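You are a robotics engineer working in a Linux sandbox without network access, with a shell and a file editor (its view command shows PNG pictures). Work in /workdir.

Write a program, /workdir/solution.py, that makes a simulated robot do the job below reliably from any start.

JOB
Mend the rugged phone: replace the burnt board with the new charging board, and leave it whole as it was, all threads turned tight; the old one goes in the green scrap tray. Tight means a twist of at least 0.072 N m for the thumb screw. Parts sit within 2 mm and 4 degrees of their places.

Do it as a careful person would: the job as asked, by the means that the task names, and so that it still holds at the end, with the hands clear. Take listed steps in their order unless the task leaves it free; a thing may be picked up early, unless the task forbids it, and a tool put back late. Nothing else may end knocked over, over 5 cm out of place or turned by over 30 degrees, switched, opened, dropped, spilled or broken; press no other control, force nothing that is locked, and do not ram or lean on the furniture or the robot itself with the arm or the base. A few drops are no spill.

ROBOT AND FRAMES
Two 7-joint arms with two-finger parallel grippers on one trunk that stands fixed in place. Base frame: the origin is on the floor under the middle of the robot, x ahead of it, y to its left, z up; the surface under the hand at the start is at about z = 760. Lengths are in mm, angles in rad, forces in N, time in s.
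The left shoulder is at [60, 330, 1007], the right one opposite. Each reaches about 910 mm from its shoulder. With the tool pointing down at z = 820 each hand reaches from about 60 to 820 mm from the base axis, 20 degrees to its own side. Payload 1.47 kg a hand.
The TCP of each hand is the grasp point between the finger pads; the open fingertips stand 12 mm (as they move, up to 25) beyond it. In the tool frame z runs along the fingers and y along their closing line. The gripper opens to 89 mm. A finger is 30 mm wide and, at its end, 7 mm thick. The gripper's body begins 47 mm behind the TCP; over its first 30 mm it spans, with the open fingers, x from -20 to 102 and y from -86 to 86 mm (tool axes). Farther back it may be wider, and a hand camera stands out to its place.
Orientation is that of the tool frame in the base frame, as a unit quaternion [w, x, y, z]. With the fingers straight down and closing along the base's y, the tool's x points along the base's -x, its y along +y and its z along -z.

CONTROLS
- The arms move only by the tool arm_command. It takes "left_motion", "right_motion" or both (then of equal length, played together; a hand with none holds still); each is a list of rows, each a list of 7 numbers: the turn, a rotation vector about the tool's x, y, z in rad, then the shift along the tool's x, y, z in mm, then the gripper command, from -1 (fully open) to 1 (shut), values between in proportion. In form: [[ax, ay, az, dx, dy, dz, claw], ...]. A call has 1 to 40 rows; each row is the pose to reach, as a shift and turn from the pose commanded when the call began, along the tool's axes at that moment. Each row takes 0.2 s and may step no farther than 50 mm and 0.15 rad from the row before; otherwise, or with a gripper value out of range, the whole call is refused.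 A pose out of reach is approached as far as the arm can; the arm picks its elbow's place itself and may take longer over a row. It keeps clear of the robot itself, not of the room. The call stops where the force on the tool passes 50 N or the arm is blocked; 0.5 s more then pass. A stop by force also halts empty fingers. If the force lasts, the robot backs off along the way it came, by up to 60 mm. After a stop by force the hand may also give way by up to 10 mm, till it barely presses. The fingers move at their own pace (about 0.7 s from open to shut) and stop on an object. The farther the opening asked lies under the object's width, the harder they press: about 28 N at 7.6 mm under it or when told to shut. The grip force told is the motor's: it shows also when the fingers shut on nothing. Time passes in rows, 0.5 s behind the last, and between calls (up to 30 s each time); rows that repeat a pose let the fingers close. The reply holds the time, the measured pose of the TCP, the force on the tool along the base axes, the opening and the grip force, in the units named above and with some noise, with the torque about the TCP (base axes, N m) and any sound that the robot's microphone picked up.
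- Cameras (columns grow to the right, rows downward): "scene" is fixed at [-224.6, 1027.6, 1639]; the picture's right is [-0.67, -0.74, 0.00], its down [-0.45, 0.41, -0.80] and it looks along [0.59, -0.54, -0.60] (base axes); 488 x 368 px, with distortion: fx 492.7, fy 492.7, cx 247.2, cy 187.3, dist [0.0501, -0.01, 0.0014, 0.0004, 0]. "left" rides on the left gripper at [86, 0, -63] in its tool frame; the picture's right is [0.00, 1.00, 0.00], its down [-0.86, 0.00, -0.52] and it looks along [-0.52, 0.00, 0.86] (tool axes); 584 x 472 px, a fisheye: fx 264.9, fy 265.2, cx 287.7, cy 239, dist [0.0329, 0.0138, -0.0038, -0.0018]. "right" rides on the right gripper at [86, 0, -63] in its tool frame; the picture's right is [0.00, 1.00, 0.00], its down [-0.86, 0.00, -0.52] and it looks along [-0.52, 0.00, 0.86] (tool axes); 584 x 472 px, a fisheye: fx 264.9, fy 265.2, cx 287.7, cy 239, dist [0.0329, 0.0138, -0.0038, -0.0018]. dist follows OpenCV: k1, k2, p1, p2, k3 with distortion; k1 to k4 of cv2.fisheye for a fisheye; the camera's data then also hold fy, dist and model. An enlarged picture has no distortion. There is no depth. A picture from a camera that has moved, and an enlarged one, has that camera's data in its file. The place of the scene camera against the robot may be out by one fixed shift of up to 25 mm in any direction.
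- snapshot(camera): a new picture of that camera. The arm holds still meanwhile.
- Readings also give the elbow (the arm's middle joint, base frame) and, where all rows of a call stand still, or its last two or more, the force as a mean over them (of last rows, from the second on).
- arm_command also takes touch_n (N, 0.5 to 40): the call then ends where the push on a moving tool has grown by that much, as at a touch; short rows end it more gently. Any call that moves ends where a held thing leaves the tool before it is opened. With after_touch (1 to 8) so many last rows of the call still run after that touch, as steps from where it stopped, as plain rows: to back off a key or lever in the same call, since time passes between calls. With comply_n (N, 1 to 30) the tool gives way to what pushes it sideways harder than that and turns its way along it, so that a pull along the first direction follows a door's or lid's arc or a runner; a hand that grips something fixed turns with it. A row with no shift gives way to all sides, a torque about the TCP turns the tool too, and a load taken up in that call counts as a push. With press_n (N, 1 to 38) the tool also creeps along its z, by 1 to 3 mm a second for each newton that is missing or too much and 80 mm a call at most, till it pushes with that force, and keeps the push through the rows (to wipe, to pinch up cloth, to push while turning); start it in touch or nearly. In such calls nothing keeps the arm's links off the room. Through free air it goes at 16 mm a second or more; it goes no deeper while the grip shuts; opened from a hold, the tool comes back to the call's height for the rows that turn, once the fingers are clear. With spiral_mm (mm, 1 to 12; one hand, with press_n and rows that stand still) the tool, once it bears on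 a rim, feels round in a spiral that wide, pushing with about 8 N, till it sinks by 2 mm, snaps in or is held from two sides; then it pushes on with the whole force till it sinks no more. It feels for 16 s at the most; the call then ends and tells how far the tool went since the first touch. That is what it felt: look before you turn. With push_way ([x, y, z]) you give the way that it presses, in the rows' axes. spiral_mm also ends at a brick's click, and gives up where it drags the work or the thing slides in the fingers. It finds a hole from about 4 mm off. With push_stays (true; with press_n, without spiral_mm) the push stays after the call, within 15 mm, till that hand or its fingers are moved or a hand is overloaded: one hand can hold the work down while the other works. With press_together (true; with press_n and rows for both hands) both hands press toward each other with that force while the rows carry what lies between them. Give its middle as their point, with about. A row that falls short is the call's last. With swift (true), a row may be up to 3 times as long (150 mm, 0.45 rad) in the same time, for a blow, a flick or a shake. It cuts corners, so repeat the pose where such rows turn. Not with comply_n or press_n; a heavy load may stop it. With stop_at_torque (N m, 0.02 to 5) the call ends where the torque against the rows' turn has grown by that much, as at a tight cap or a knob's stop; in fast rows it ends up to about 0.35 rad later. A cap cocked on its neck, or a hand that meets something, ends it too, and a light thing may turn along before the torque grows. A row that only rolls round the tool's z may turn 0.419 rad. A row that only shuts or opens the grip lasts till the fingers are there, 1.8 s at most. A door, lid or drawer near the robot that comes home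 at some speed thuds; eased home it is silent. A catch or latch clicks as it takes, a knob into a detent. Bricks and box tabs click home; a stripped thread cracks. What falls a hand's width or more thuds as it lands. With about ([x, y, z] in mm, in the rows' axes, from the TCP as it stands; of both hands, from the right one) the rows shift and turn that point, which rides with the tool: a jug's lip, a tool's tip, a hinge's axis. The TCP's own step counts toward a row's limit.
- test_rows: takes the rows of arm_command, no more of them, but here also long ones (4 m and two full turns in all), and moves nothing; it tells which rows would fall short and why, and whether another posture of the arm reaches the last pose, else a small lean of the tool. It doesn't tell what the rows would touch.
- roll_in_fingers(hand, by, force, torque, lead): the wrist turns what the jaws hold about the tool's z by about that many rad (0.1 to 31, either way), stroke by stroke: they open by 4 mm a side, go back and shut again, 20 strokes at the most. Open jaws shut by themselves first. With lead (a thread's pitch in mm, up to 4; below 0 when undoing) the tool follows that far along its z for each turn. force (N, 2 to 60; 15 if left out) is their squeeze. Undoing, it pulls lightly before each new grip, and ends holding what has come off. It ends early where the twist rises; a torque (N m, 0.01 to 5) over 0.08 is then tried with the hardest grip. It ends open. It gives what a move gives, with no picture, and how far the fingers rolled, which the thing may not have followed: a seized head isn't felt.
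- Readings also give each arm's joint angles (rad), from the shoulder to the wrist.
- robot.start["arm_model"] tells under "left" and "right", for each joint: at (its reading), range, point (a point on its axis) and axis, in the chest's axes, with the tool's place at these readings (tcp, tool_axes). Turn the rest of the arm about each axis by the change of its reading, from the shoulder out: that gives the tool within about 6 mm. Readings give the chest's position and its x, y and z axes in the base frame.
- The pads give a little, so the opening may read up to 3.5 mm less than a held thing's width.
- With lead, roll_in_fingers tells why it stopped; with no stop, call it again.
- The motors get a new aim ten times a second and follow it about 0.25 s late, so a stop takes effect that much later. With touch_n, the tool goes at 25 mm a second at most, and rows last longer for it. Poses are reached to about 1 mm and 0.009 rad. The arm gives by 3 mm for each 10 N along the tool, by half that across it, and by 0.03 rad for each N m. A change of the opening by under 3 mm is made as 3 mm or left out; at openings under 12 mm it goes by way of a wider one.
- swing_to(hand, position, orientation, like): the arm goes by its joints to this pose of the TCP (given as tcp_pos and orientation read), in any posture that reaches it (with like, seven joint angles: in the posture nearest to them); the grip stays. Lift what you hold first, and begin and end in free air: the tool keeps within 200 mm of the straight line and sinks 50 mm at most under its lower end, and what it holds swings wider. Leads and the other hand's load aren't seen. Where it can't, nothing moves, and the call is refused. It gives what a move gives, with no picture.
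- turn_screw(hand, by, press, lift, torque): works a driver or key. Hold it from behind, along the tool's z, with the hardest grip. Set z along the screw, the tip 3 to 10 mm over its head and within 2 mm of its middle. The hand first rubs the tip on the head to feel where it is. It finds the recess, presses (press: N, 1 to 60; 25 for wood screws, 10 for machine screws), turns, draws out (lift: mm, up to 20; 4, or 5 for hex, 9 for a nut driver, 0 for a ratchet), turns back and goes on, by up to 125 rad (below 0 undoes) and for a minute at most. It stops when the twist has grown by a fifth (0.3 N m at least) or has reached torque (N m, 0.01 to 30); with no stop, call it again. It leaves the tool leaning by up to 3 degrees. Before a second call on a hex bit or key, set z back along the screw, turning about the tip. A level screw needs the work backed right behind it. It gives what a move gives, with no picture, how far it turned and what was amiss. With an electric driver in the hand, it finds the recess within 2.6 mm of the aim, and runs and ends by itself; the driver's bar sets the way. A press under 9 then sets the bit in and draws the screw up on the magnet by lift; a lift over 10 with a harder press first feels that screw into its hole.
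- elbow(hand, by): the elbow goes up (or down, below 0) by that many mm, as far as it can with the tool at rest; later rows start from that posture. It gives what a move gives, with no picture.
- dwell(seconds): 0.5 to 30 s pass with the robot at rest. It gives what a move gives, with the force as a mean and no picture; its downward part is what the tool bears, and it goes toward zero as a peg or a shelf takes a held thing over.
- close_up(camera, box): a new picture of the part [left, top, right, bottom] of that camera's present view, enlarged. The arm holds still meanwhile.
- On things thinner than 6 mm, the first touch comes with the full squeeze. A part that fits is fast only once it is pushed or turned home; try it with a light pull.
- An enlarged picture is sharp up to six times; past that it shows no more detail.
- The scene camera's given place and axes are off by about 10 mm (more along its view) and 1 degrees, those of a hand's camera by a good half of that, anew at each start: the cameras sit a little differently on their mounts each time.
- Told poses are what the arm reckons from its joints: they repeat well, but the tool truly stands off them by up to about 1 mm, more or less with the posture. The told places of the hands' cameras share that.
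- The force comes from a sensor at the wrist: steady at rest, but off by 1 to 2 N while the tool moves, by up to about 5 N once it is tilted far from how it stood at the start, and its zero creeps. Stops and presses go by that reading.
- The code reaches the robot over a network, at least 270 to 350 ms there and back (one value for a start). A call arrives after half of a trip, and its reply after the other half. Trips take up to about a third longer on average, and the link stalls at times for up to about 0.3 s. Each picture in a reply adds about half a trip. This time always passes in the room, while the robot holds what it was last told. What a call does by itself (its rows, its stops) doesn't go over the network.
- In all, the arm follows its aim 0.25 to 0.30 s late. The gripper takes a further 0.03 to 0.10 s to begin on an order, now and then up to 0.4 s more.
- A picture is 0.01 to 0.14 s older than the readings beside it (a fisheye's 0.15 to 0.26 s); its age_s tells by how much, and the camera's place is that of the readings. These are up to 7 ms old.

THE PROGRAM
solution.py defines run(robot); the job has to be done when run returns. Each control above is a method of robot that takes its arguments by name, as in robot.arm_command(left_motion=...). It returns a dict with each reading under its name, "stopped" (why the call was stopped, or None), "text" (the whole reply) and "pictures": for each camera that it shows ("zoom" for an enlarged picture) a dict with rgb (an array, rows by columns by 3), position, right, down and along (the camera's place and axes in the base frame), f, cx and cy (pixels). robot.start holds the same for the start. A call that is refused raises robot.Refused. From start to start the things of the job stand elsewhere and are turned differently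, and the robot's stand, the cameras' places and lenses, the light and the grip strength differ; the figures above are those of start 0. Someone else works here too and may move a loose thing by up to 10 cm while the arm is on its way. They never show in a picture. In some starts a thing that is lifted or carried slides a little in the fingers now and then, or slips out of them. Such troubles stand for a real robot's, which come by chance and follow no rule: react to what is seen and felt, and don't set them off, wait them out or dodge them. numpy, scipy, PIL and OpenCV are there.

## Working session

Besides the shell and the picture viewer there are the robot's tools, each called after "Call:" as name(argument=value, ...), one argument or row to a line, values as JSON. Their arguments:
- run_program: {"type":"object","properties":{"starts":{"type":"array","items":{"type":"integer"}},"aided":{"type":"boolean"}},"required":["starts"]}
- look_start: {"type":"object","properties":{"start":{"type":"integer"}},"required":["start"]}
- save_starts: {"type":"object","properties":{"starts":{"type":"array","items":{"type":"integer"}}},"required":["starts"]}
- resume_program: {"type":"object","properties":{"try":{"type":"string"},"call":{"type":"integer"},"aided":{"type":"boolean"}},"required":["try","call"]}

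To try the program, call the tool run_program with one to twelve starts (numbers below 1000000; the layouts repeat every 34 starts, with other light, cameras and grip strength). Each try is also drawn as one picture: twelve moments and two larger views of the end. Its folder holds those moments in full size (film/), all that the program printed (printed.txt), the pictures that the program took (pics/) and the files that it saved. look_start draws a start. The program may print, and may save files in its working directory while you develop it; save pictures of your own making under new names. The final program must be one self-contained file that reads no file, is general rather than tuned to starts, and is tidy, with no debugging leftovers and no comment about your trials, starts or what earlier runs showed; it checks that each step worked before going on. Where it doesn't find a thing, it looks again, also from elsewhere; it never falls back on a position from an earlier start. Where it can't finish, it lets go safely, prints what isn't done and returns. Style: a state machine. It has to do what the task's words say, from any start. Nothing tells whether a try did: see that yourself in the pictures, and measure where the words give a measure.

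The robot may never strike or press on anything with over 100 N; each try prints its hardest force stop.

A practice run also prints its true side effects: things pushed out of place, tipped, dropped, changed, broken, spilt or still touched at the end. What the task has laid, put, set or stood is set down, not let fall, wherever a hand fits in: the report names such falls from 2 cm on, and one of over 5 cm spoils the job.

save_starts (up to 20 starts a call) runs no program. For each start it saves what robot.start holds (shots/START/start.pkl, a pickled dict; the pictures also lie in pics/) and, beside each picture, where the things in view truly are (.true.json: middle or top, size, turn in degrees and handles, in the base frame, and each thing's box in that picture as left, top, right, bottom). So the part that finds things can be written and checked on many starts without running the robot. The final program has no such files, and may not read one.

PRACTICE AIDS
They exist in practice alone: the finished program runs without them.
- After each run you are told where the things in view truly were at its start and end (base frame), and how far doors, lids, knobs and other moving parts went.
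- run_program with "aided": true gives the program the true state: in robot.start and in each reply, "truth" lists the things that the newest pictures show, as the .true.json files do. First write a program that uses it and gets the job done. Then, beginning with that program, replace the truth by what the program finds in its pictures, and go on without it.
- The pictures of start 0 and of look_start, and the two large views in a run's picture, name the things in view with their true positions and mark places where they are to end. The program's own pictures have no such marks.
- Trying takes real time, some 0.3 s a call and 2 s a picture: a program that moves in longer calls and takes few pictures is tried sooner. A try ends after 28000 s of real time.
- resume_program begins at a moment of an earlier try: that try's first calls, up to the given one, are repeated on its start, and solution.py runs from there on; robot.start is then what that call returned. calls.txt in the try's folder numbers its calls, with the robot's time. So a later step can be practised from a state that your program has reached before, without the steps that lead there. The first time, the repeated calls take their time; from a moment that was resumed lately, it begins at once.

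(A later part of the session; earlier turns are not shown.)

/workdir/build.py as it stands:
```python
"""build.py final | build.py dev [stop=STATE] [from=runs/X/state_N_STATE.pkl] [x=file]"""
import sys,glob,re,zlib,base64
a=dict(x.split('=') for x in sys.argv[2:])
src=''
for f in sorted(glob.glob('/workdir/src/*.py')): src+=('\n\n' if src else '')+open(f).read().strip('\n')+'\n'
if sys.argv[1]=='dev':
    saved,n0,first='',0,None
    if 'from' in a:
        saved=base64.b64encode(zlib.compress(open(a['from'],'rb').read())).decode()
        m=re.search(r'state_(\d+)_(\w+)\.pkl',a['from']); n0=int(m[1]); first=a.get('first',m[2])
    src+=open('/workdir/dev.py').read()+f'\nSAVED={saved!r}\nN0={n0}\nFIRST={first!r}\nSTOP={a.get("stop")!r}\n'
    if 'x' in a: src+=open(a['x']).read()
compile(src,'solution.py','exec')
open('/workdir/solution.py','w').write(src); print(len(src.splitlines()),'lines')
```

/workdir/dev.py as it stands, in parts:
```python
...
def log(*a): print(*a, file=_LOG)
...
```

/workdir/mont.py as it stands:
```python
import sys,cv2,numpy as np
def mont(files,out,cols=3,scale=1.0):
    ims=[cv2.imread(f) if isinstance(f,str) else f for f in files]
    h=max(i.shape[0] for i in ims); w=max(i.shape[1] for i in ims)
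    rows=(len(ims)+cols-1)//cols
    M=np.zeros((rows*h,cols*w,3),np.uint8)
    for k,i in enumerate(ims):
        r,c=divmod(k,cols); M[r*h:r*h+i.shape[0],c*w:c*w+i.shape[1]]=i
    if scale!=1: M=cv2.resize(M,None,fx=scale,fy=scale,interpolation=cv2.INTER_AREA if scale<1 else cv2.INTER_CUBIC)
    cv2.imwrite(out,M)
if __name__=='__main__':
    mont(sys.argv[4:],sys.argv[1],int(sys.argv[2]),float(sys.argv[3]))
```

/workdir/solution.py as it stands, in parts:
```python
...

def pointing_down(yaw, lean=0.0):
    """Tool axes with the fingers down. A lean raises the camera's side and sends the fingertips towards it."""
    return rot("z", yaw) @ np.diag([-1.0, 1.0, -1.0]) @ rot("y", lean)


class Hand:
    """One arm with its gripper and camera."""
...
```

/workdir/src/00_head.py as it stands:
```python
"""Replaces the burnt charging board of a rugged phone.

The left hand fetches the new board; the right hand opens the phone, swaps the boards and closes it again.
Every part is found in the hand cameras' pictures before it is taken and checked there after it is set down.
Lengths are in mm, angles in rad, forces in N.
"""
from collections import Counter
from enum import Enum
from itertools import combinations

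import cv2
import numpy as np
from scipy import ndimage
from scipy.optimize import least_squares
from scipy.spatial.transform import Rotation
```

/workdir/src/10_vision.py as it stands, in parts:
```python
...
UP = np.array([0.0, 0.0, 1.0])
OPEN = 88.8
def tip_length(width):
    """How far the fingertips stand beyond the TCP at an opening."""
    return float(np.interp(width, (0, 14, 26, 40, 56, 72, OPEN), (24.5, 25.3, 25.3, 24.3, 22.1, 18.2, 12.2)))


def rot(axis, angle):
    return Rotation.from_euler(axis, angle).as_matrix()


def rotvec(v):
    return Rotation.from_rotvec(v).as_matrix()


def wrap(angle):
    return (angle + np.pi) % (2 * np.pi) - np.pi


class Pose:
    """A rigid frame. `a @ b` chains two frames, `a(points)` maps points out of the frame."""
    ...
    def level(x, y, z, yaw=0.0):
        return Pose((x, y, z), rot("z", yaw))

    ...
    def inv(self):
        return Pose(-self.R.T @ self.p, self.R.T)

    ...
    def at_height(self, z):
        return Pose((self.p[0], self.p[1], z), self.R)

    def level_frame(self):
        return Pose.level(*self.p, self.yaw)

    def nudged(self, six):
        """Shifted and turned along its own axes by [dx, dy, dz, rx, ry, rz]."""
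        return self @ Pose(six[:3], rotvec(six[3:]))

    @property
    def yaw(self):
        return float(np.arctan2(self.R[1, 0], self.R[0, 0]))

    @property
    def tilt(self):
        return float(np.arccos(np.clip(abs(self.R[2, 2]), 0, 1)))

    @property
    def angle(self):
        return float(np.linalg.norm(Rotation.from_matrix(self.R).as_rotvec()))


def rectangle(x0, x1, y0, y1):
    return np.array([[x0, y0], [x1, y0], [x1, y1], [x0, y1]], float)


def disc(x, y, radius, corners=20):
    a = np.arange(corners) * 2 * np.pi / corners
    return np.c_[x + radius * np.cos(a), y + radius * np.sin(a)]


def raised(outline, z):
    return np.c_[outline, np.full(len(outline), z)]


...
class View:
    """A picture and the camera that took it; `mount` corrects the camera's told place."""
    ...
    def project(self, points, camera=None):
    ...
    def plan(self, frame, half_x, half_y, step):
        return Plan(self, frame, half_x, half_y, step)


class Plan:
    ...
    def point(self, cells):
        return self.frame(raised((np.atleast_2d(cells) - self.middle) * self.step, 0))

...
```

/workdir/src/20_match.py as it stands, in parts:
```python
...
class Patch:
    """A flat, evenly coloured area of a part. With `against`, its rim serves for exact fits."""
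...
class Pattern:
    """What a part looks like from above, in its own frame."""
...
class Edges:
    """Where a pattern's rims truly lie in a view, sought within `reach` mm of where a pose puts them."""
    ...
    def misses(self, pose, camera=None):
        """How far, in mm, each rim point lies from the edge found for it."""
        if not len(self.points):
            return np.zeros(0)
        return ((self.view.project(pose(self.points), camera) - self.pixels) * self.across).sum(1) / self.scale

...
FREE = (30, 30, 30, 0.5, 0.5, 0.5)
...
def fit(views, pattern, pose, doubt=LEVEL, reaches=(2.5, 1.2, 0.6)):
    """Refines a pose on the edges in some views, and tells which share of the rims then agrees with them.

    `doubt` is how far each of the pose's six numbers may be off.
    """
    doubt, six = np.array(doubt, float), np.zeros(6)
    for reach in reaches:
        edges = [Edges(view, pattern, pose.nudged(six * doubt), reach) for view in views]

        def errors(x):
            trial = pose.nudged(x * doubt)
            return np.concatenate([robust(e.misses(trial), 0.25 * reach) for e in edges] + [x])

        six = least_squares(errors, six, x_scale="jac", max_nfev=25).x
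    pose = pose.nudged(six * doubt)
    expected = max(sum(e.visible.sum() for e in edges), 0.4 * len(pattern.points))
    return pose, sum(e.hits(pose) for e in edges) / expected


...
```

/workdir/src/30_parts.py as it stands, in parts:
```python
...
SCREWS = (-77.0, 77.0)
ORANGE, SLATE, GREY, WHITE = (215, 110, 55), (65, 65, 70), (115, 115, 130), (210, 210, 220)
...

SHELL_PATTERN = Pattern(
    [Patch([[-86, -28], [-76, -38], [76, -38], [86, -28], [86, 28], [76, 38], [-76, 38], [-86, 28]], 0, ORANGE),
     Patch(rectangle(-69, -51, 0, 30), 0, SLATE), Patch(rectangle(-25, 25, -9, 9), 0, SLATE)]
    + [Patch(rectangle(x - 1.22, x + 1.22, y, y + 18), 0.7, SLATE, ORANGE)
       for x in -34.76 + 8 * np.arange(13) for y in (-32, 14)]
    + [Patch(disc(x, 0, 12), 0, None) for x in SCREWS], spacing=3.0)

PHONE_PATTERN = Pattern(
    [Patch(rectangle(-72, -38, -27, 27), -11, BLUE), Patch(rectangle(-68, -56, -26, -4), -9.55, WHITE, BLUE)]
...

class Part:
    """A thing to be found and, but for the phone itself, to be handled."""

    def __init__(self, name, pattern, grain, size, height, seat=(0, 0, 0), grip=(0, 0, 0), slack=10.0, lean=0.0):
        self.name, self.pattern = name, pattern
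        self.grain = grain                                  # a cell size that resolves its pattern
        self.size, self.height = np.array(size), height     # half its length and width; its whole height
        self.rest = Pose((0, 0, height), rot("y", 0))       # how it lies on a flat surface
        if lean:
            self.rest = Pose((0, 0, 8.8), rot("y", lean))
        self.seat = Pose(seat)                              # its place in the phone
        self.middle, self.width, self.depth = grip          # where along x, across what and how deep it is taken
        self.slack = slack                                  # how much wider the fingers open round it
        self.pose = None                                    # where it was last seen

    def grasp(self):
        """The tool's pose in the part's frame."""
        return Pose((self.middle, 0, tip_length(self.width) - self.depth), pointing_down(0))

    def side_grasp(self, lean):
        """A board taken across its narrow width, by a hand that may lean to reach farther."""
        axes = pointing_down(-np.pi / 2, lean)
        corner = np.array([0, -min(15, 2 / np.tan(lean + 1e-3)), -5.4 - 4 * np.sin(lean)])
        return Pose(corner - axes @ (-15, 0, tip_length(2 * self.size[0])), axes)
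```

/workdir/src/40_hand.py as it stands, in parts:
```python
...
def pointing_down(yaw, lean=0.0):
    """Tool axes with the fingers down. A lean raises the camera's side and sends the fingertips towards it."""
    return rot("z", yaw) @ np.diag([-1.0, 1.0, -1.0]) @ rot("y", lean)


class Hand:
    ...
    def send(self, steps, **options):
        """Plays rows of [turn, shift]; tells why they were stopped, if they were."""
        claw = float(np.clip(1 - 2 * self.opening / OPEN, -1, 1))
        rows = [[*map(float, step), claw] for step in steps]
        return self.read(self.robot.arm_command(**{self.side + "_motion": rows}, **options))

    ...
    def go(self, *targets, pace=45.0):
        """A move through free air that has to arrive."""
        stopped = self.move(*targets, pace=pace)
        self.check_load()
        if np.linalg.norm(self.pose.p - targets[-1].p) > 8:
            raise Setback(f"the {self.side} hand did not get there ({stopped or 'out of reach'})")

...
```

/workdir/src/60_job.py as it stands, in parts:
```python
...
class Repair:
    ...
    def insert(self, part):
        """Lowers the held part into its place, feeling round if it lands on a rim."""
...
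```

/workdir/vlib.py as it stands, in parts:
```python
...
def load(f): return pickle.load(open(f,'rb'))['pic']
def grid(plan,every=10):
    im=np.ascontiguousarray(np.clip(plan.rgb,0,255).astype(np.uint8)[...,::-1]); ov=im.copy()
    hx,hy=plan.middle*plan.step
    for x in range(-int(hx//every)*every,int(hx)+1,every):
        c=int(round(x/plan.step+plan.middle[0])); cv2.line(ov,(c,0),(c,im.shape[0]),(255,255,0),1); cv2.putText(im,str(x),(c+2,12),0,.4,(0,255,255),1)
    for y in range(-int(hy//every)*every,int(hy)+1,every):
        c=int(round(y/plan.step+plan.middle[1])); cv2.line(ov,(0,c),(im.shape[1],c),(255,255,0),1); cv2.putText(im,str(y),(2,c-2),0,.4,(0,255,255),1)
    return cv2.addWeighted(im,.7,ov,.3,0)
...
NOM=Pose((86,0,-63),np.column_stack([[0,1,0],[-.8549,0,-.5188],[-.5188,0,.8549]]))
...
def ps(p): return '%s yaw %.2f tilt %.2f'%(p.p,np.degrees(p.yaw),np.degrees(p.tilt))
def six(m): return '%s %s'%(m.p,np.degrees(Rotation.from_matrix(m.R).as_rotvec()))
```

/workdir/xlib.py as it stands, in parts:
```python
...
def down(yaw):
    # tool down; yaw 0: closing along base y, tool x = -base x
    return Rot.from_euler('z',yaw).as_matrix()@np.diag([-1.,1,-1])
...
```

View /workdir/runs/011_start0/film.png

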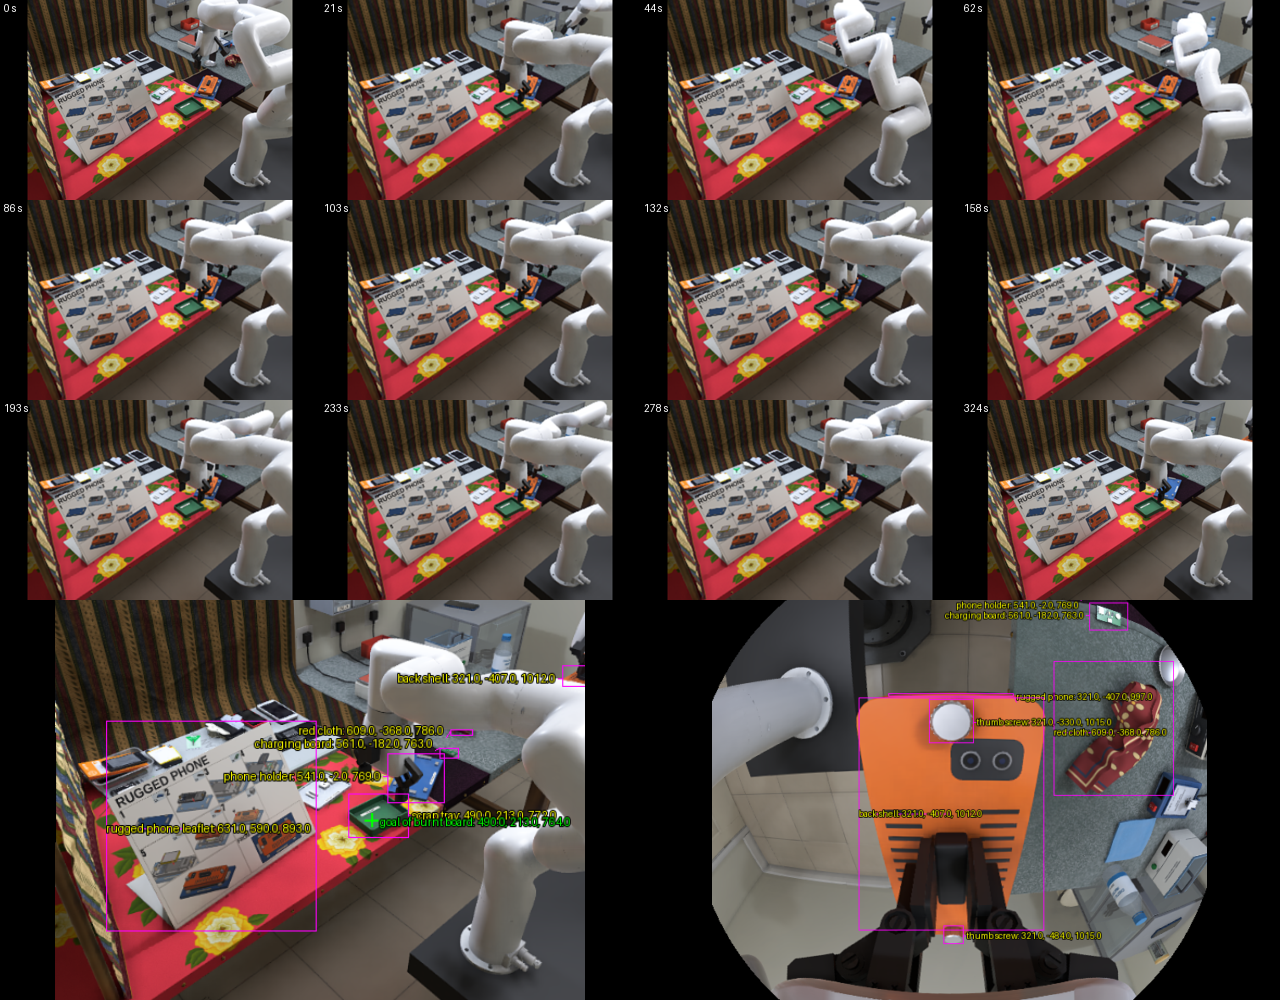

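```bash
cd /workdir && cat > t20.py <<'E'
from vlib import *
d=pickle.load(open('runs/011_start0/state_110_SHELL_OFF.pkl','rb'))
m=d['right']['mount']; mount=Pose(m[1],m[2])
ims=[]
for f,pose in (('p116',Pose.level(540.83,-1.52,794.55,np.radians(-64.09))),('p133',Pose.level(493.67,-325.29,853.43,np.radians(-89.96)))):
    v=View(load('runs/011_start0/%s.pkl'%f),mount)
    pose,a=fit([v],SHELL_PATTERN,pose,FREE); print(ps(pose),a, pose.inv()(v.camera.p))
    ims.append(grid(v.plan(pose@Pose((-60,0,0)),36,44,0.14),10))
cv2.imwrite('v/a.png',np.hstack(ims))
E
python3 t20.py
```

```text
[540.83  -1.53 794.53] yaw -64.10 tilt 0.47 0.8901098901098901 [-84.17   1.31 138.8 ]
[ 493.64 -325.16  853.31] yaw -89.96 tilt 0.72 0.40384615384615385 [-91.57   0.93  86.25]
```

View /workdir/v/a.png

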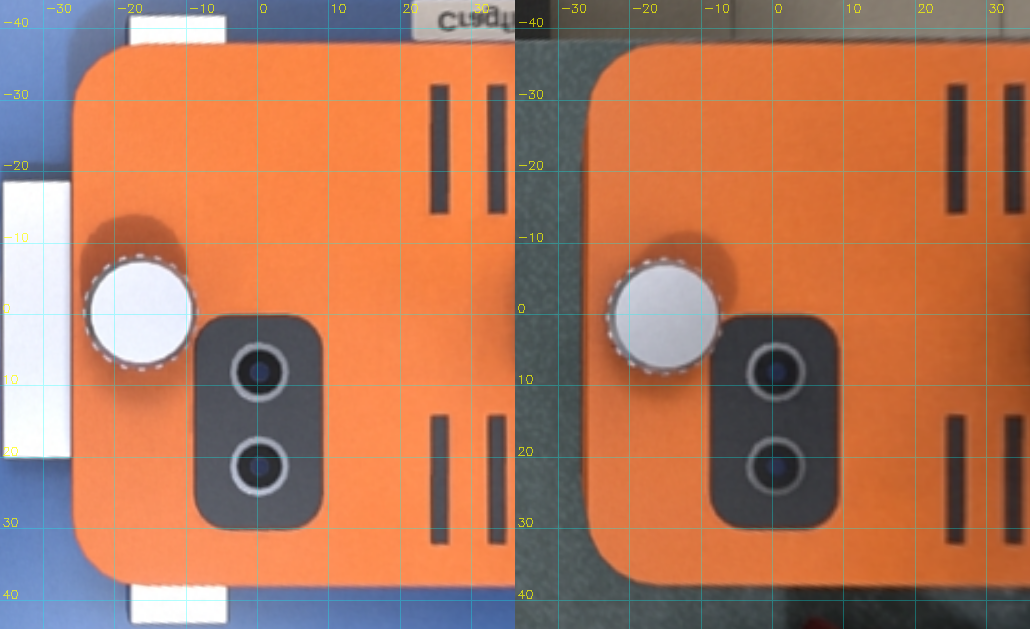

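```bash
cd /workdir && cat > t21.py <<'E'
from vlib import *
d=pickle.load(open('runs/011_start0/state_110_SHELL_OFF.pkl','rb'))
m=d['right']['mount']; mount=Pose(m[1],m[2]); print(six(mount))
def overlay(v,pat,pose,sc=1):
    im=np.ascontiguousarray(np.clip(v.rgb,0,255).astype(np.uint8)[...,::-1])
    e=Edges(v,pat,pose,0.6); ok=np.zeros(len(pat.points),bool); ok[np.where(e.used)[0]]=np.abs(e.misses(pose))<np.maximum(.3,.8/e.scale)
    for p,vis,o in zip(v.project(pose(pat.points)),e.visible,ok):
        cv2.circle(im,(int(p[0]),int(p[1])),1,(0,255,0) if o else (0,0,255) if vis else (255,128,0),-1)
    return im
ims=[]
for f,pose,w in (('p116',Pose.level(540.83,-1.52,794.55,np.radians(-64.09)),30),('p133',Pose.level(493.67,-325.29,853.43,np.radians(-89.96)),16)):
    v=View(load('runs/011_start0/%s.pkl'%f),mount,None,w); v.tool=v.told@NOM.inv()
    pose,a=fit([v],SHELL_PATTERN,pose,FREE); print(ps(pose),a)
    ims.append(overlay(v,SHELL_PATTERN,pose))
cv2.imwrite('v/a.png',np.hstack(ims))
E
python3 t21.py; cat >> vlib.py <<'E'
def overlay(v,pat,pose):
    im=np.ascontiguousarray(np.clip(v.rgb,0,255).astype(np.uint8)[...,::-1])
    e=Edges(v,pat,pose,0.6); ok=np.zeros(len(pat.points),bool); ok[np.where(e.used)[0]]=np.abs(e.misses(pose))<np.maximum(.3,.8/e.scale)
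    for p,vis,o in zip(v.project(pose(pat.points)),e.visible,ok):
        cv2.circle(im,(int(p[0]),int(p[1])),1,(0,255,0) if o else (0,0,255) if vis else (255,128,0),-1)
    return im
E
```

```text
[ 0.63 -2.58  5.41] [-0.23  0.78  0.19]
[540.83  -1.52 794.54] yaw -64.09 tilt 0.44 1.0
[ 493.67 -325.31  853.44] yaw -89.96 tilt 0.14 0.6043956043956045
```

View /workdir/v/a.png

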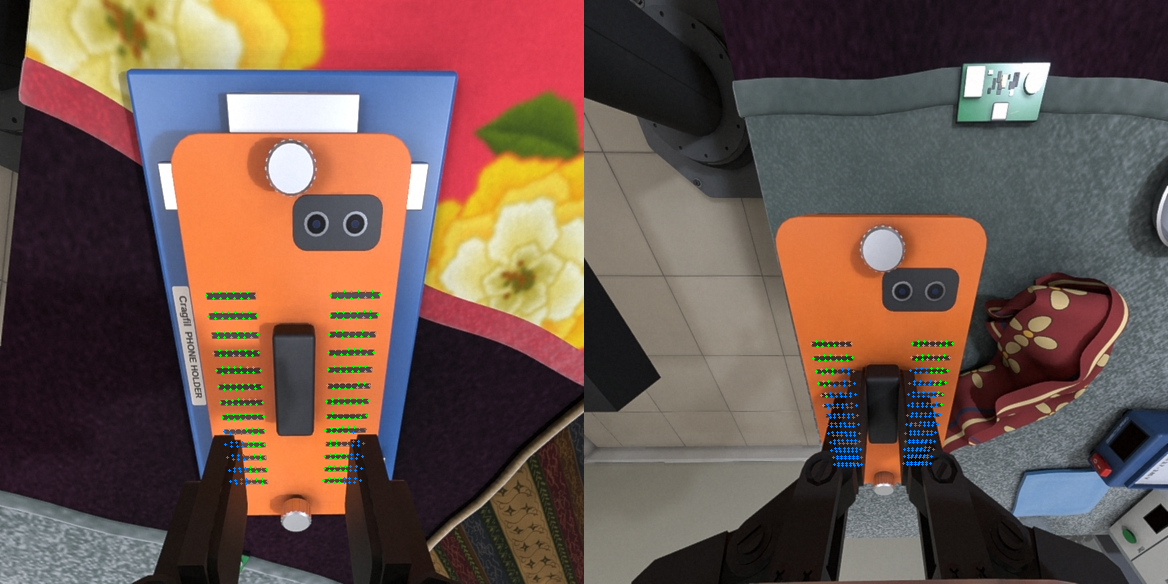

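```bash
cd /workdir && cat > xb.py <<'E'
def experiment(job, spy):
    h = job.right
    h.opening = 40
    h.go(Pose((560,-170,930), pointing_down(-1.4)))
    h.send([np.zeros(6)]*2)
    p0 = h.pose; C = np.zeros(3)
    def step(d, n=1, tag='', **o):
        nonlocal C
        d = np.array(d, float); C = C + d
        h.send([[0,0,0,*(d*min(k,n)/n)] for k in range(1,n+1+o.pop('still',0))], **o)
        m = p0.inv() @ h.pose
        log('EXP', tag, d, 'C', C, 'err', m.p - C, np.degrees(Rotation.from_matrix(m.R).as_rotvec()))
    for k in range(8): step((0.25,0,0), tag='x+')
    for k in range(8): step((-0.25,0,0), tag='x-')
    for k in range(6): step((0,0.25,0), tag='y+')
    for k in range(6): step((0,-0.25,0), tag='y-')
    for k in range(3):
        step((0,0,10), 1, 'fast down'); step((0,0,-10), 1, 'fast up')
    for k in range(3):
        step((0,0,10), 10, 'slow down'); step((0,0,-10), 10, 'slow up')
    for k in range(2):
        step((0,0,10), 10, 'slow down still', still=8); step((0,0,-10), 10, 'slow up still', still=8)
    for k in range(6): step((0,0,1.5), 3, 'creep')
    for k in range(3): step((0,0,0), 5, 'still')
E
python3 build.py dev x=xb.py
```

```text
1301 lines
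```

Call:
run_program(
  starts=[0],
  aided=true,
)

```text
start 0: the program ran to its end; ended at 93 s after 55 calls; force stops 0; side effects: none; picture: runs/012_start0/film.png
truly, at the start (base frame, mm): phone holder middle [541.0, -2.0, 769.0], turned -64.0 degrees; rugged phone middle [541.0, -2.0, 783.0], turned -64.0 degrees; charging board middle [676.0, 279.0, 774.0], turned -82.0 degrees; back shell middle [541.0, -2.0, 794.0], turned -64.0 degrees; thumb screw middle [507.0, 67.0, 797.0], turned -64.0 degrees; thumb screw middle [575.0, -71.0, 797.0], turned -64.0 degrees; green scrap tray top [490.0, 213.0, 764.0], turned -95.0 degrees; scrap tray middle [490.0, 213.0, 772.0], turned -95.0 degrees; red cloth middle [609.0, -368.0, 786.0], its own corners [[618.0, -289.0, 762.0], [630.0, -373.0, 775.0], [559.0, -437.0, 760.0], [539.0, -471.0, 812.0]], 22% lying open; screw dish middle [715.0, -225.0, 767.0], turned -90.0 degrees; spare part tray middle [675.0, 243.0, 767.0], turned -82.0 degrees
truly, at the end (base frame, mm): phone holder middle [541.0, -2.0, 769.0], turned -64.0 degrees; rugged phone middle [541.0, -2.0, 783.0], turned -64.0 degrees; charging board middle [676.0, 279.0, 774.0], turned -82.0 degrees; back shell middle [541.0, -2.0, 794.0], turned -64.0 degrees; thumb screw middle [507.0, 67.0, 797.0], turned -64.0 degrees; thumb screw middle [575.0, -71.0, 797.0], turned -64.0 degrees; green scrap tray top [490.0, 213.0, 764.0], turned -95.0 degrees; screw dish middle [715.0, -225.0, 767.0], turned -90.0 degrees; red cloth middle [609.0, -368.0, 786.0], its own corners [[618.0, -289.0, 762.0], [630.0, -373.0, 775.0], [559.0, -437.0, 760.0], [539.0, -471.0, 812.0]], 22% lying open; temperature dial middle [813.0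, -328.0, 790.0], turned to 0.0 degrees (shut 0.0, open 120.0); scrap tray middle [490.0, 213.0, 772.0], turned -95.0 degrees; warming plate switch middle [822.0, -365.0, 791.0], turned to -12.0 degrees (shut -12.0, open 12.0); warming plate middle [930.0, -310.0, 795.0], turned -88.0 degrees; spare part tray middle [675.0, 243.0, 767.0], turned -82.0 degrees; charger switch middle [764.0, -516.0, 783.0], turned to -12.0 degrees (shut -12.0, open 12.0); battery charger middle [840.0, -490.0, 787.0], turned -93.0 degrees
truly, parts that move: temperature dial turns from 0 (shut) to 120 (open) degrees: 0 at the start, 0 to 0 on the way, 0 at the end; warming plate switch turns from -12 (shut) to 12 (open) degrees: -12 at the start, -12 to -12 on the way, -12 at the end; charger switch turns from -12 (shut) to 12 (open) degrees: -12 at the start, -12 to -12 on the way, -12 at the end
```

```bash
cd /workdir && grep EXP runs/012_start0/log.txt | cut -c5-140
```

```text
x+ [0.25 0.   0.  ] C [0.25 0.   0.  ] err [-0.25  0.    0.  ] [0. 0. 0.]
x+ [0.25 0.   0.  ] C [0.5 0.  0. ] err [ 0.19 -0.49  0.  ] [0. 0. 0.]
x+ [0.25 0.   0.  ] C [0.75 0.   0.  ] err [-0.06 -0.49 -0.1 ] [0. 0. 0.]
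x+ [0.25 0.   0.  ] C [1. 0. 0.] err [-0.31 -0.49 -0.1 ] [0. 0. 0.]
x+ [0.25 0.   0.  ] C [1.25 0.   0.  ] err [-0.56 -0.49 -0.1 ] [0. 0. 0.]
x+ [0.25 0.   0.  ] C [1.5 0.  0. ] err [-0.81 -0.49 -0.1 ] [0. 0. 0.]
x+ [0.25 0.   0.  ] C [1.75 0.   0.  ] err [-1.06 -0.49 -0.1 ] [0. 0. 0.]
x+ [0.25 0.   0.  ] C [2. 0. 0.] err [ 0.15 -0.13  0.01] [0. 0. 0.]
x- [-0.25  0.    0.  ] C [1.75 0.   0.  ] err [ 0.21 -0.17  0.01] [0. 0. 0.]
x- [-0.25  0.    0.  ] C [1.5 0.  0. ] err [-0.39  0.6   0.1 ] [0. 0. 0.]
x- [-0.25  0.    0.  ] C [1.25 0.   0.  ] err [-0.77 -0.42  0.  ] [0. 0. 0.]
x- [-0.25  0.    0.  ] C [1. 0. 0.] err [-0.44 -0.31 -0.1 ] [0. 0. 0.]
x- [-0.25  0.    0.  ] C [0.75 0.   0.  ] err [-0.19 -0.31 -0.1 ] [0. 0. 0.]
x- [-0.25  0.    0.  ] C [0.5 0.  0. ] err [ 0.08 -0.41 -0.1 ] [0. 0. 0.]
x- [-0.25  0.    0.  ] C [0.25 0.   0.  ] err [ 0.31 -0.31 -0.1 ] [0. 0. 0.]
x- [-0.25  0.    0.  ] C [0. 0. 0.] err [ 0.58 -0.41 -0.1 ] [0. 0. 0.]
y+ [0.   0.25 0.  ] C [0.   0.25 0.  ] err [ 0.05  0.06 -0.  ] [0. 0. 0.]
y+ [0.   0.25 0.  ] C [0.  0.5 0. ] err [-0.05 -0.2   0.1 ] [0. 0. 0.]
y+ [0.   0.25 0.  ] C [0.   0.75 0.  ] err [-0.05 -0.45  0.1 ] [0. 0. 0.]
y+ [0.   0.25 0.  ] C [0. 1. 0.] err [-0.05 -0.7   0.1 ] [0. 0. 0.]
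y+ [0.   0.25 0.  ] C [0.   1.25 0.  ] err [-0.05 -0.95  0.1 ] [0. 0. 0.]
y+ [0.   0.25 0.  ] C [0.  1.5 0. ] err [ 0.32 -0.43 -0.  ] [0. 0. 0.]
y- [ 0.   -0.25  0.  ] C [0.   1.25 0.  ] err [ 0.32 -0.18  0.1 ] [0. 0. 0.]
y- [ 0.   -0.25  0.  ] C [0. 1. 0.] err [-0.09 -0.51  0.2 ] [0. 0. 0.]
y- [ 0.   -0.25  0.  ] C [0.   0.75 0.  ] err [-0.31 -0.7  -0.  ] [0. 0. 0.]
y- [ 0.   -0.25  0.  ] C [0.  0.5 0. ] err [-0.31 -0.45 -0.  ] [0. 0. 0.]
y- [ 0.   -0.25  0.  ] C [0.   0.25 0.  ] err [-0.31 -0.2  -0.  ] [0. 0. 0.]
y- [ 0.   -0.25  0.  ] C [0. 0. 0.] err [-0.31  0.05 -0.  ] [0. 0. 0.]
fast down [ 0.  0. 10.] C [ 0.  0. 10.] err [-0.11 -0.7  -0.6 ] [0. 0. 0.]
fast up [  0.   0. -10.] C [0. 0. 0.] err [-0.02  0.1  -0.1 ] [-0.16 -0.01 -0.  ]
fast down [ 0.  0. 10.] C [ 0.  0. 10.] err [-0.04 -0.48 -0.2 ] [0. 0. 0.]
fast up [  0.   0. -10.] C [0. 0. 0.] err [-0.52 -0.5   0.2 ] [-0.16 -0.01 -0.  ]
fast down [ 0.  0. 10.] C [ 0.  0. 10.] err [-0.45 -0.45 -0.5 ] [0. 0. 0.]
fast up [  0.   0. -10.] C [0. 0. 0.] err [0.1  0.02 0.3 ] [-0.16 -0.01 -0.  ]
slow down [ 0.  0. 10.] C [ 0.  0. 10.] err [0.25 0.18 0.4 ] [0. 0. 0.]
slow up [  0.   0. -10.] C [0. 0. 0.] err [ 0.28 -0.46  0.  ] [-0.16 -0.01 -0.  ]
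slow down [ 0.  0. 10.] C [ 0.  0. 10.] err [0.05 0.14 0.4 ] [0. 0. 0.]
slow up [  0.   0. -10.] C [0. 0. 0.] err [-0.3  -0.05  0.2 ] [-0.16 -0.01 -0.  ]
slow down [ 0.  0. 10.] C [ 0.  0. 10.] err [-0.11 -0.09 -0.4 ] [0. 0. 0.]
slow up [  0.   0. -10.] C [0. 0. 0.] err [ 0.35 -0.25 -0.4 ] [-0.16 -0.01 -0.  ]
slow down still [ 0.  0. 10.] C [ 0.  0. 10.] err [-0.01 -0.07  0.1 ] [0. 0. 0.]
slow up still [  0.   0. -10.] C [0. 0. 0.] err [-0.54 -0.4  -0.1 ] [0. 0. 0.]
slow down still [ 0.  0. 10.] C [ 0.  0. 10.] err [-0.47 -0.36 -0.  ] [0. 0. 0.]
slow up still [  0.   0. -10.] C [0. 0. 0.] err [-0.15  0.28 -0.  ] [0. 0. 0.]
creep [0.  0.  1.5] C [0.  0.  1.5] err [-0.22  0.07 -0.6 ] [0. 0. 0.]
creep [0.  0.  1.5] C [0. 0. 3.] err [-0.13  0.09  0.2 ] [0. 0. 0.]
creep [0.  0.  1.5] C [0.  0.  4.5] err [ 0.07  0.13 -0.4 ] [0. 0. 0.]
creep [0.  0.  1.5] C [0. 0. 6.] err [-0.1 -0.1  0.3] [0. 0. 0.]
creep [0.  0.  1.5] C [0.  0.  7.5] err [-0.04  0.12 -0.2 ] [0. 0. 0.]
creep [0.  0.  1.5] C [0. 0. 9.] err [0.15 0.16 0.  ] [0. 0. 0.]
still [0. 0. 0.] C [0. 0. 9.] err [ 0.15  0.16 -0.1 ] [0. 0. 0.]
still [0. 0. 0.] C [0. 0. 9.] err [ 0.15  0.16 -0.1 ] [0. 0. 0.]
still [0. 0. 0.] C [0. 0. 9.] err [ 0.15  0.16 -0.1 ] [0. 0. 0.]
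```

```bash
cd /workdir
python3 - <<'E'
import re
def sub(f,a,b,n=1):
    s=open(f).read(); assert s.count(a)>=1,(f,a); open(f,'w').write(s.replace(a,b,n))
sub('src/00_head.py','from collections import Counter','from collections import Counter, namedtuple')
sub('src/10_vision.py','''def wrap(angle):''','''def pointing_down(yaw, lean=0.0):
    """Tool axes with the fingers down. A lean raises the camera's side and sends the fingertips towards it."""
    return rot("z", yaw) @ np.diag([-1.0, 1.0, -1.0]) @ rot("y", lean)


def wrap(angle):''')
sub('src/10_vision.py','''    @property
    def angle(self):
        return float(np.linalg.norm(Rotation.from_matrix(self.R).as_rotvec()))
''','''    @property
    def turn(self):
        return Rotation.from_matrix(self.R).as_rotvec()

    @property
    def angle(self):
        return float(np.linalg.norm(self.turn))
''')
sub('src/10_vision.py','''def disc(x, y''','''def chamfered(x0, x1, y0, y1, cut):
    return np.array([[x0, y0 + cut], [x0 + cut, y0], [x1 - cut, y0], [x1, y0 + cut],
                     [x1, y1 - cut], [x1 - cut, y1], [x0 + cut, y1], [x0, y1 - cut]], float)


def disc(x, y''')
sub('src/20_match.py','0.4 * len(pattern.points))','0.27 * len(pattern.points))')
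s=open('src/30_parts.py').read()
a=s.index('SHELL_PATTERN = '); b=s.index('PHONE_PATTERN = ')
s=s[:a]+'''SHELL_PATTERN = Pattern(
    [Patch(chamfered(-86, 86, -38, 38, 8), 0, ORANGE), Patch(rectangle(-25, 25, -9, 9), 0, SLATE),
     Patch(chamfered(-68.95, -51.05, 0.05, 29.95, 3.2), 0.2, SLATE, ORANGE)]
    + [Patch(rectangle(x - 1.22, x + 1.22, y, y + 18), 0.7, SLATE, ORANGE)
       for x in -34.76 + 8 * np.arange(13) for y in (-32, 14)]
    + [Patch(disc(x, 0, 12), 0, None) for x in SCREWS], spacing=3.0)

'''+s[b:]
s=s[:s.index('class Part:')]+'''# The tool's pose in a part's frame, the width that it then holds, and how wide the fingers open round it.
Grip = namedtuple("Grip", "pose width opening")


def level_grip(x, depth, width, opening):
    return Grip(Pose((x, 0, tip_length(width) - depth), pointing_down(0)), width, opening)


def corner_grip(corner, yaw, lean, width, opening):
    """A grip by a leaning hand, given by the point between the fingertips' lowest corners."""
    axes = pointing_down(yaw, lean)
    return Grip(Pose(corner - axes @ (-15, 0, tip_length(width)), axes), width, opening)


def board_side_grip(lean):
    """A board taken across its narrow width, by a hand that leans as far as its reach needs."""
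    corner = (0, -min(15, 2 / np.tan(lean + 1e-3)), -5.4 - 4 * np.sin(lean))
    return corner_grip(corner, -np.pi / 2, lean, 24, 36)


# Only a finger's corner fits between the guides at a board's ends.
BOARD_END_GRIP = corner_grip((3, 0, -5.4), 0, 0.35, 48, 56)


class Part:
    """A thing to be found and, but for the phone itself, to be handled."""

    def __init__(self, name, pattern, grain, size, height, seat=(0, 0, 0), grip=None, rest=None, repeat=0):
        self.name, self.pattern = name, pattern
        self.grain, self.repeat = grain, repeat             # a cell size that resolves its pattern; its period along x
        self.size, self.height = np.array(size), height     # half its length and width; its whole height
        self.rest = rest or Pose((0, 0, height))            # how it lies on a flat surface
        self.seat = Pose(seat)                              # its place in the phone
        self.grip = grip                                    # how the right hand takes it
        self.pose = None                                    # where it was last seen
'''
open('src/30_parts.py','w').write(s)
E
cat > src/40_hand.py <<'E'
# ---------------------------------------------------------------- the hands

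class Setback(Exception):
    """A step did not work out; it may be tried again."""


class Hand:
    """One arm with its gripper and camera."""

    ROLL_LIMIT = 2.72

    def __init__(self, robot, side):
        self.robot, self.side = robot, side
        self.sign = 1 if side == "left" else -1
        self.shoulder = np.array([60.0, 330.0 * self.sign, 1007.0])
        self.lens = robot.start["pictures"][side]
        self.read(robot.start)
        self.eye = self.pose.inv() @ View(self.lens).told
        self.mount = Pose()
        self.opening = OPEN
        self.load = self.hold = self.held_by = None    # the part in the fingers, its pose in the tool, the grip

    def read(self, reply, aim=None):
        """Takes in a reply's readings and tells why its call was stopped, if it was.

        The tool scatters round the pose commanded, so that one is tracked, as a running mean of the readings.
        """
        w, x, y, z = reply[self.side + "_orientation"]
        self.pose = Pose(reply[self.side + "_tcp_pos"], Rotation.from_quat([x, y, z, w]).as_matrix())
        self.width = reply[self.side + "_width"]
        self.force = np.array(reply[self.side + "_ft_force"], float)
        self.twist = reply[self.side + "_moment"][2]
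        self.wrist = reply[self.side + "_joint angles"][6]
        stopped = reply.get("stopped")
        miss = (aim or self.pose).inv() @ self.pose
        if aim and not stopped and np.linalg.norm(miss.p) < 4 and miss.angle < 0.04:
            self.readings += 1
            self.aim = aim.nudged(np.r_[miss.p, miss.turn] / min(self.readings, 6))
            return None
        self.aim, self.readings = self.pose, 1
        return stopped or (aim and "it fell short")

    def reaches(self, pose, spare=6.0):
        to_shoulder = self.shoulder - pose((0, 0, -246.7))
        along = to_shoulder @ pose.R[:, 2]
        across = np.linalg.norm(to_shoulder - along * pose.R[:, 2])
        return np.hypot(along, across - 76.0) <= 649.0 - spare

    def heading(self, pose, wrist=0.0):
        """A pose's yaw, counted on the turn of the wrist that lies nearest to the given one."""
        near = self.sign * (2.6 + wrist)
        return near + wrap(np.arctan2(-pose.R[0, 1], pose.R[1, 1]) - near)

    def send(self, steps, **options):
        """Plays rows of [turn, shift]; tells why they were stopped, if they were."""
        claw = float(np.clip(1 - 2 * self.opening / OPEN, -1, 1))
        rows = [[*map(float, step), claw] for step in steps]
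        reply = self.robot.arm_command(**{self.side + "_motion": rows}, **options)
        return self.read(reply, self.aim @ Pose(rows[-1][3:6], rotvec(rows[-1][:3])))

    def move(self, *targets, pace=45.0, **options):
        """Goes through the targets in straight lines, turning the way that keeps the wrist off its stops."""
        poses, start, yaw = [], self.aim, self.heading(self.aim, self.wrist)
        for target in targets:
            turn = self.heading(target) - yaw
            if abs(wrap(turn)) < 0.1:
                turn = wrap(turn)
            bend = Pose(R=start.R.T @ rot("z", -turn) @ target.R).turn
            count = int(max(np.linalg.norm(target.p - start.p) / pace, (abs(turn) + np.linalg.norm(bend)) / 0.14)) + 1
            poses += [Pose(start.p + t * (target.p - start.p), rot("z", t * turn) @ start.R @ rotvec(t * bend))
                      for t in np.arange(1, count + 1) / count]
            start, yaw = target, yaw + turn
        base = self.aim
        for first in range(0, len(poses), 21):
            steps = [base.inv() @ pose for pose in poses[first:first + 21]]
            stopped = self.send([[*step.turn, *step.p] for step in steps], **options)
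            if stopped:
                return stopped
            base = base @ steps[-1]
        return None

    def go(self, *targets, pace=45.0):
        """A move through free air that has to arrive."""
        stopped = self.move(*targets, pace=pace)
        self.check_load()
        if np.linalg.norm(self.pose.p - targets[-1].p) > 8:
            raise Setback(f"the {self.side} hand did not get there ({stopped})")

    def travel(self, target, height, pace=45.0):
        """Goes to a pose by way of a level path on which the TCP keeps at or above `height`."""
        if np.linalg.norm(target.p[:2] - self.aim.p[:2]) < 12:
            return self.go(target, pace=pace)
        corners = [pose.at_height(height) for pose in (self.aim, target) if pose.p[2] < height - 2]
        return self.go(*corners, target, pace=pace)

    def climb(self, by, pace, **options):
        """Straight up (or down, below 0) without turning; tells whether it was stopped."""
        count = min(int(abs(by) / pace) + 1, 40)
        shift = self.aim.R.T @ UP * by
        stopped = self.send([[0, 0, 0, *(shift * k / count)] for k in range(1, count + 1)], **options)
        self.check_load()
        return bool(stopped)

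    def rise(self, by, pace=20.0):
        self.climb(by, pace)

    def sink(self, by, touch, pace=1.2):
        """Straight down till it touches something; tells whether it did."""
        return self.climb(-by, pace, touch_n=touch)

    def roll(self, angle, sink=0.0, pace=0.41, regrip=None, **options):
        """Turns about the tool's z, after setting the fingers to a new opening if one is given."""
        count = min(int(abs(angle) / pace) + 1, 39)
        steps = [[0, 0, angle * k / count, 0, 0, sink * k / count] for k in range(1, count + 1)]
        if regrip is not None:
            self.opening = regrip
            steps.insert(0, np.zeros(6))
        return self.send(steps, **options)

    def roll_left(self, way):
        """How far the tool can still roll one way (1 or -1) about its z."""
        return way * self.ROLL_LIMIT + self.sign * self.wrist

    def grip(self, opening):
        self.opening = opening
        self.send([np.zeros(6)])

    def weigh(self):
        """The load that hangs on the tool, as a mean over a moment at rest."""
        self.send([np.zeros(6)] * 3)
        return -self.force[2]

    def check_load(self):
        """Raises a setback if the part has left the fingers."""
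        part = self.load
        if part and self.width < self.held_by.width - 3:
            part.pose, self.load = (self.pose @ self.hold).level_frame(), None
            raise Setback(f"the {part.name} slipped out of the fingers")

    def looking_from(self, place, axes):
        """The tool's pose that puts the camera at a place."""
        return Pose(place - axes @ self.eye.p, axes)

    def snapshot(self):
        return self.view(self.robot.snapshot(camera=self.side)["pictures"][self.side])

    def close_up(self, point, radius):
        """An enlarged picture of what lies within a radius of a point."""
        ahead = View(self.lens)
        uv = ahead.project(point + raised(disc(0, 0, radius), 0), self.pose @ self.eye @ self.mount)
        size = np.array(ahead.rgb.shape[1::-1])
        low, high = np.clip(uv.min(0), 0, size - 40), np.clip(uv.max(0), 40, size)
        half = min(max((high - low).max() / 2, 30), size.min() / 2)
        middle = np.clip((low + high) / 2, half, size - half)
        box = [int(v) for v in (*(middle - half), *(middle + half))]
        return self.view(self.robot.close_up(camera=self.side, box=box)["pictures"]["zoom"])

    def view(self, picture):
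        return View(picture, self.mount, self.pose, self.width)
E
grep -h "stopped" runs/011_start0/printed.txt runs/006_start0/printed.txt runs/00[3-8]_start0/printed.txt 2>/dev/null | cut -c1-400 | sort | uniq | head -8; grep -n "stopped in" runs/011_start0/calls.txt | head -3 | cut -c1-400
```

```text
    {'stopped': 'it has come off its thread and is still held', 'fingers rolled': -7.679, 'strokes': 3}
    {'stopped': None, 'fingers rolled': -10.001, 'strokes': 5}
dict_keys(['stopped', 'text', 'time_s', 'left_tcp_pos', 'left_orientation', 'left_ft_force', 'left_moment', 'left_width', 'left_finger_force', 'left_joint angles', 'left_elbow', 'right_tcp_pos', 'right_orientation', 'right_ft_force', 'right_moment', 'right_width', 'right_finger_force', 'right_joint angles', 'right_elbow', "right joints allow a turn about the tool's z of", 'chest position', 'chest 
move right t 14.4 [500.5, -199.4, 772.2] F [-0.1, 0.1, 0.5] M [-0.01, -0.03, 0.01] w 88.8 0.0 stop: stopped in row 13 (right hand): the force on the tool changed by as much as was asked; the commanded pose now lies on the row's line, as far along as the tool got {}
move right t 21.4 [499.6, -199.7, 782.2] F [-0.1, 0.1, 0.1] M [-0.01, -0.02, 0.0] w 55.9 0.0 stop: stopped in row 9 (right hand): the force on the tool changed by as much as was asked; the commanded pose now lies on the row's line, as far along as the tool got {}
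move right t 28.2 [500.3, -200.2, 784.3] F [-0.2, 0.2, 0.4] M [-0.02, -0.02, -0.01] w 40.0 0.0 stop: stopped in row 8 (right hand): the force on the tool changed by as much as was asked; the commanded pose now lies on the row's line, as far along as the tool got {}
move right t 34.9 [499.5, -200.1, 785.3] F [-0.2, -0.1, 0.7] M [-0.01, -0.01, 0.0] w 25.9 0.0 stop: stopped in row 8 (right hand): the force on the tool changed by as much as was asked; the commanded pose now lies on the row's line, as far along as the tool got {}
move right t 41.5 [500.2, -199.4, 785.4] F [-0.4, -0.1, 0.4] M [0.0, -0.01, 0.0] w 14.0 0.1 stop: stopped in row 7 (right hand): the force on the tool changed by as much as was asked; the commanded pose now lies on the row's line, as far along as the tool got {}
```

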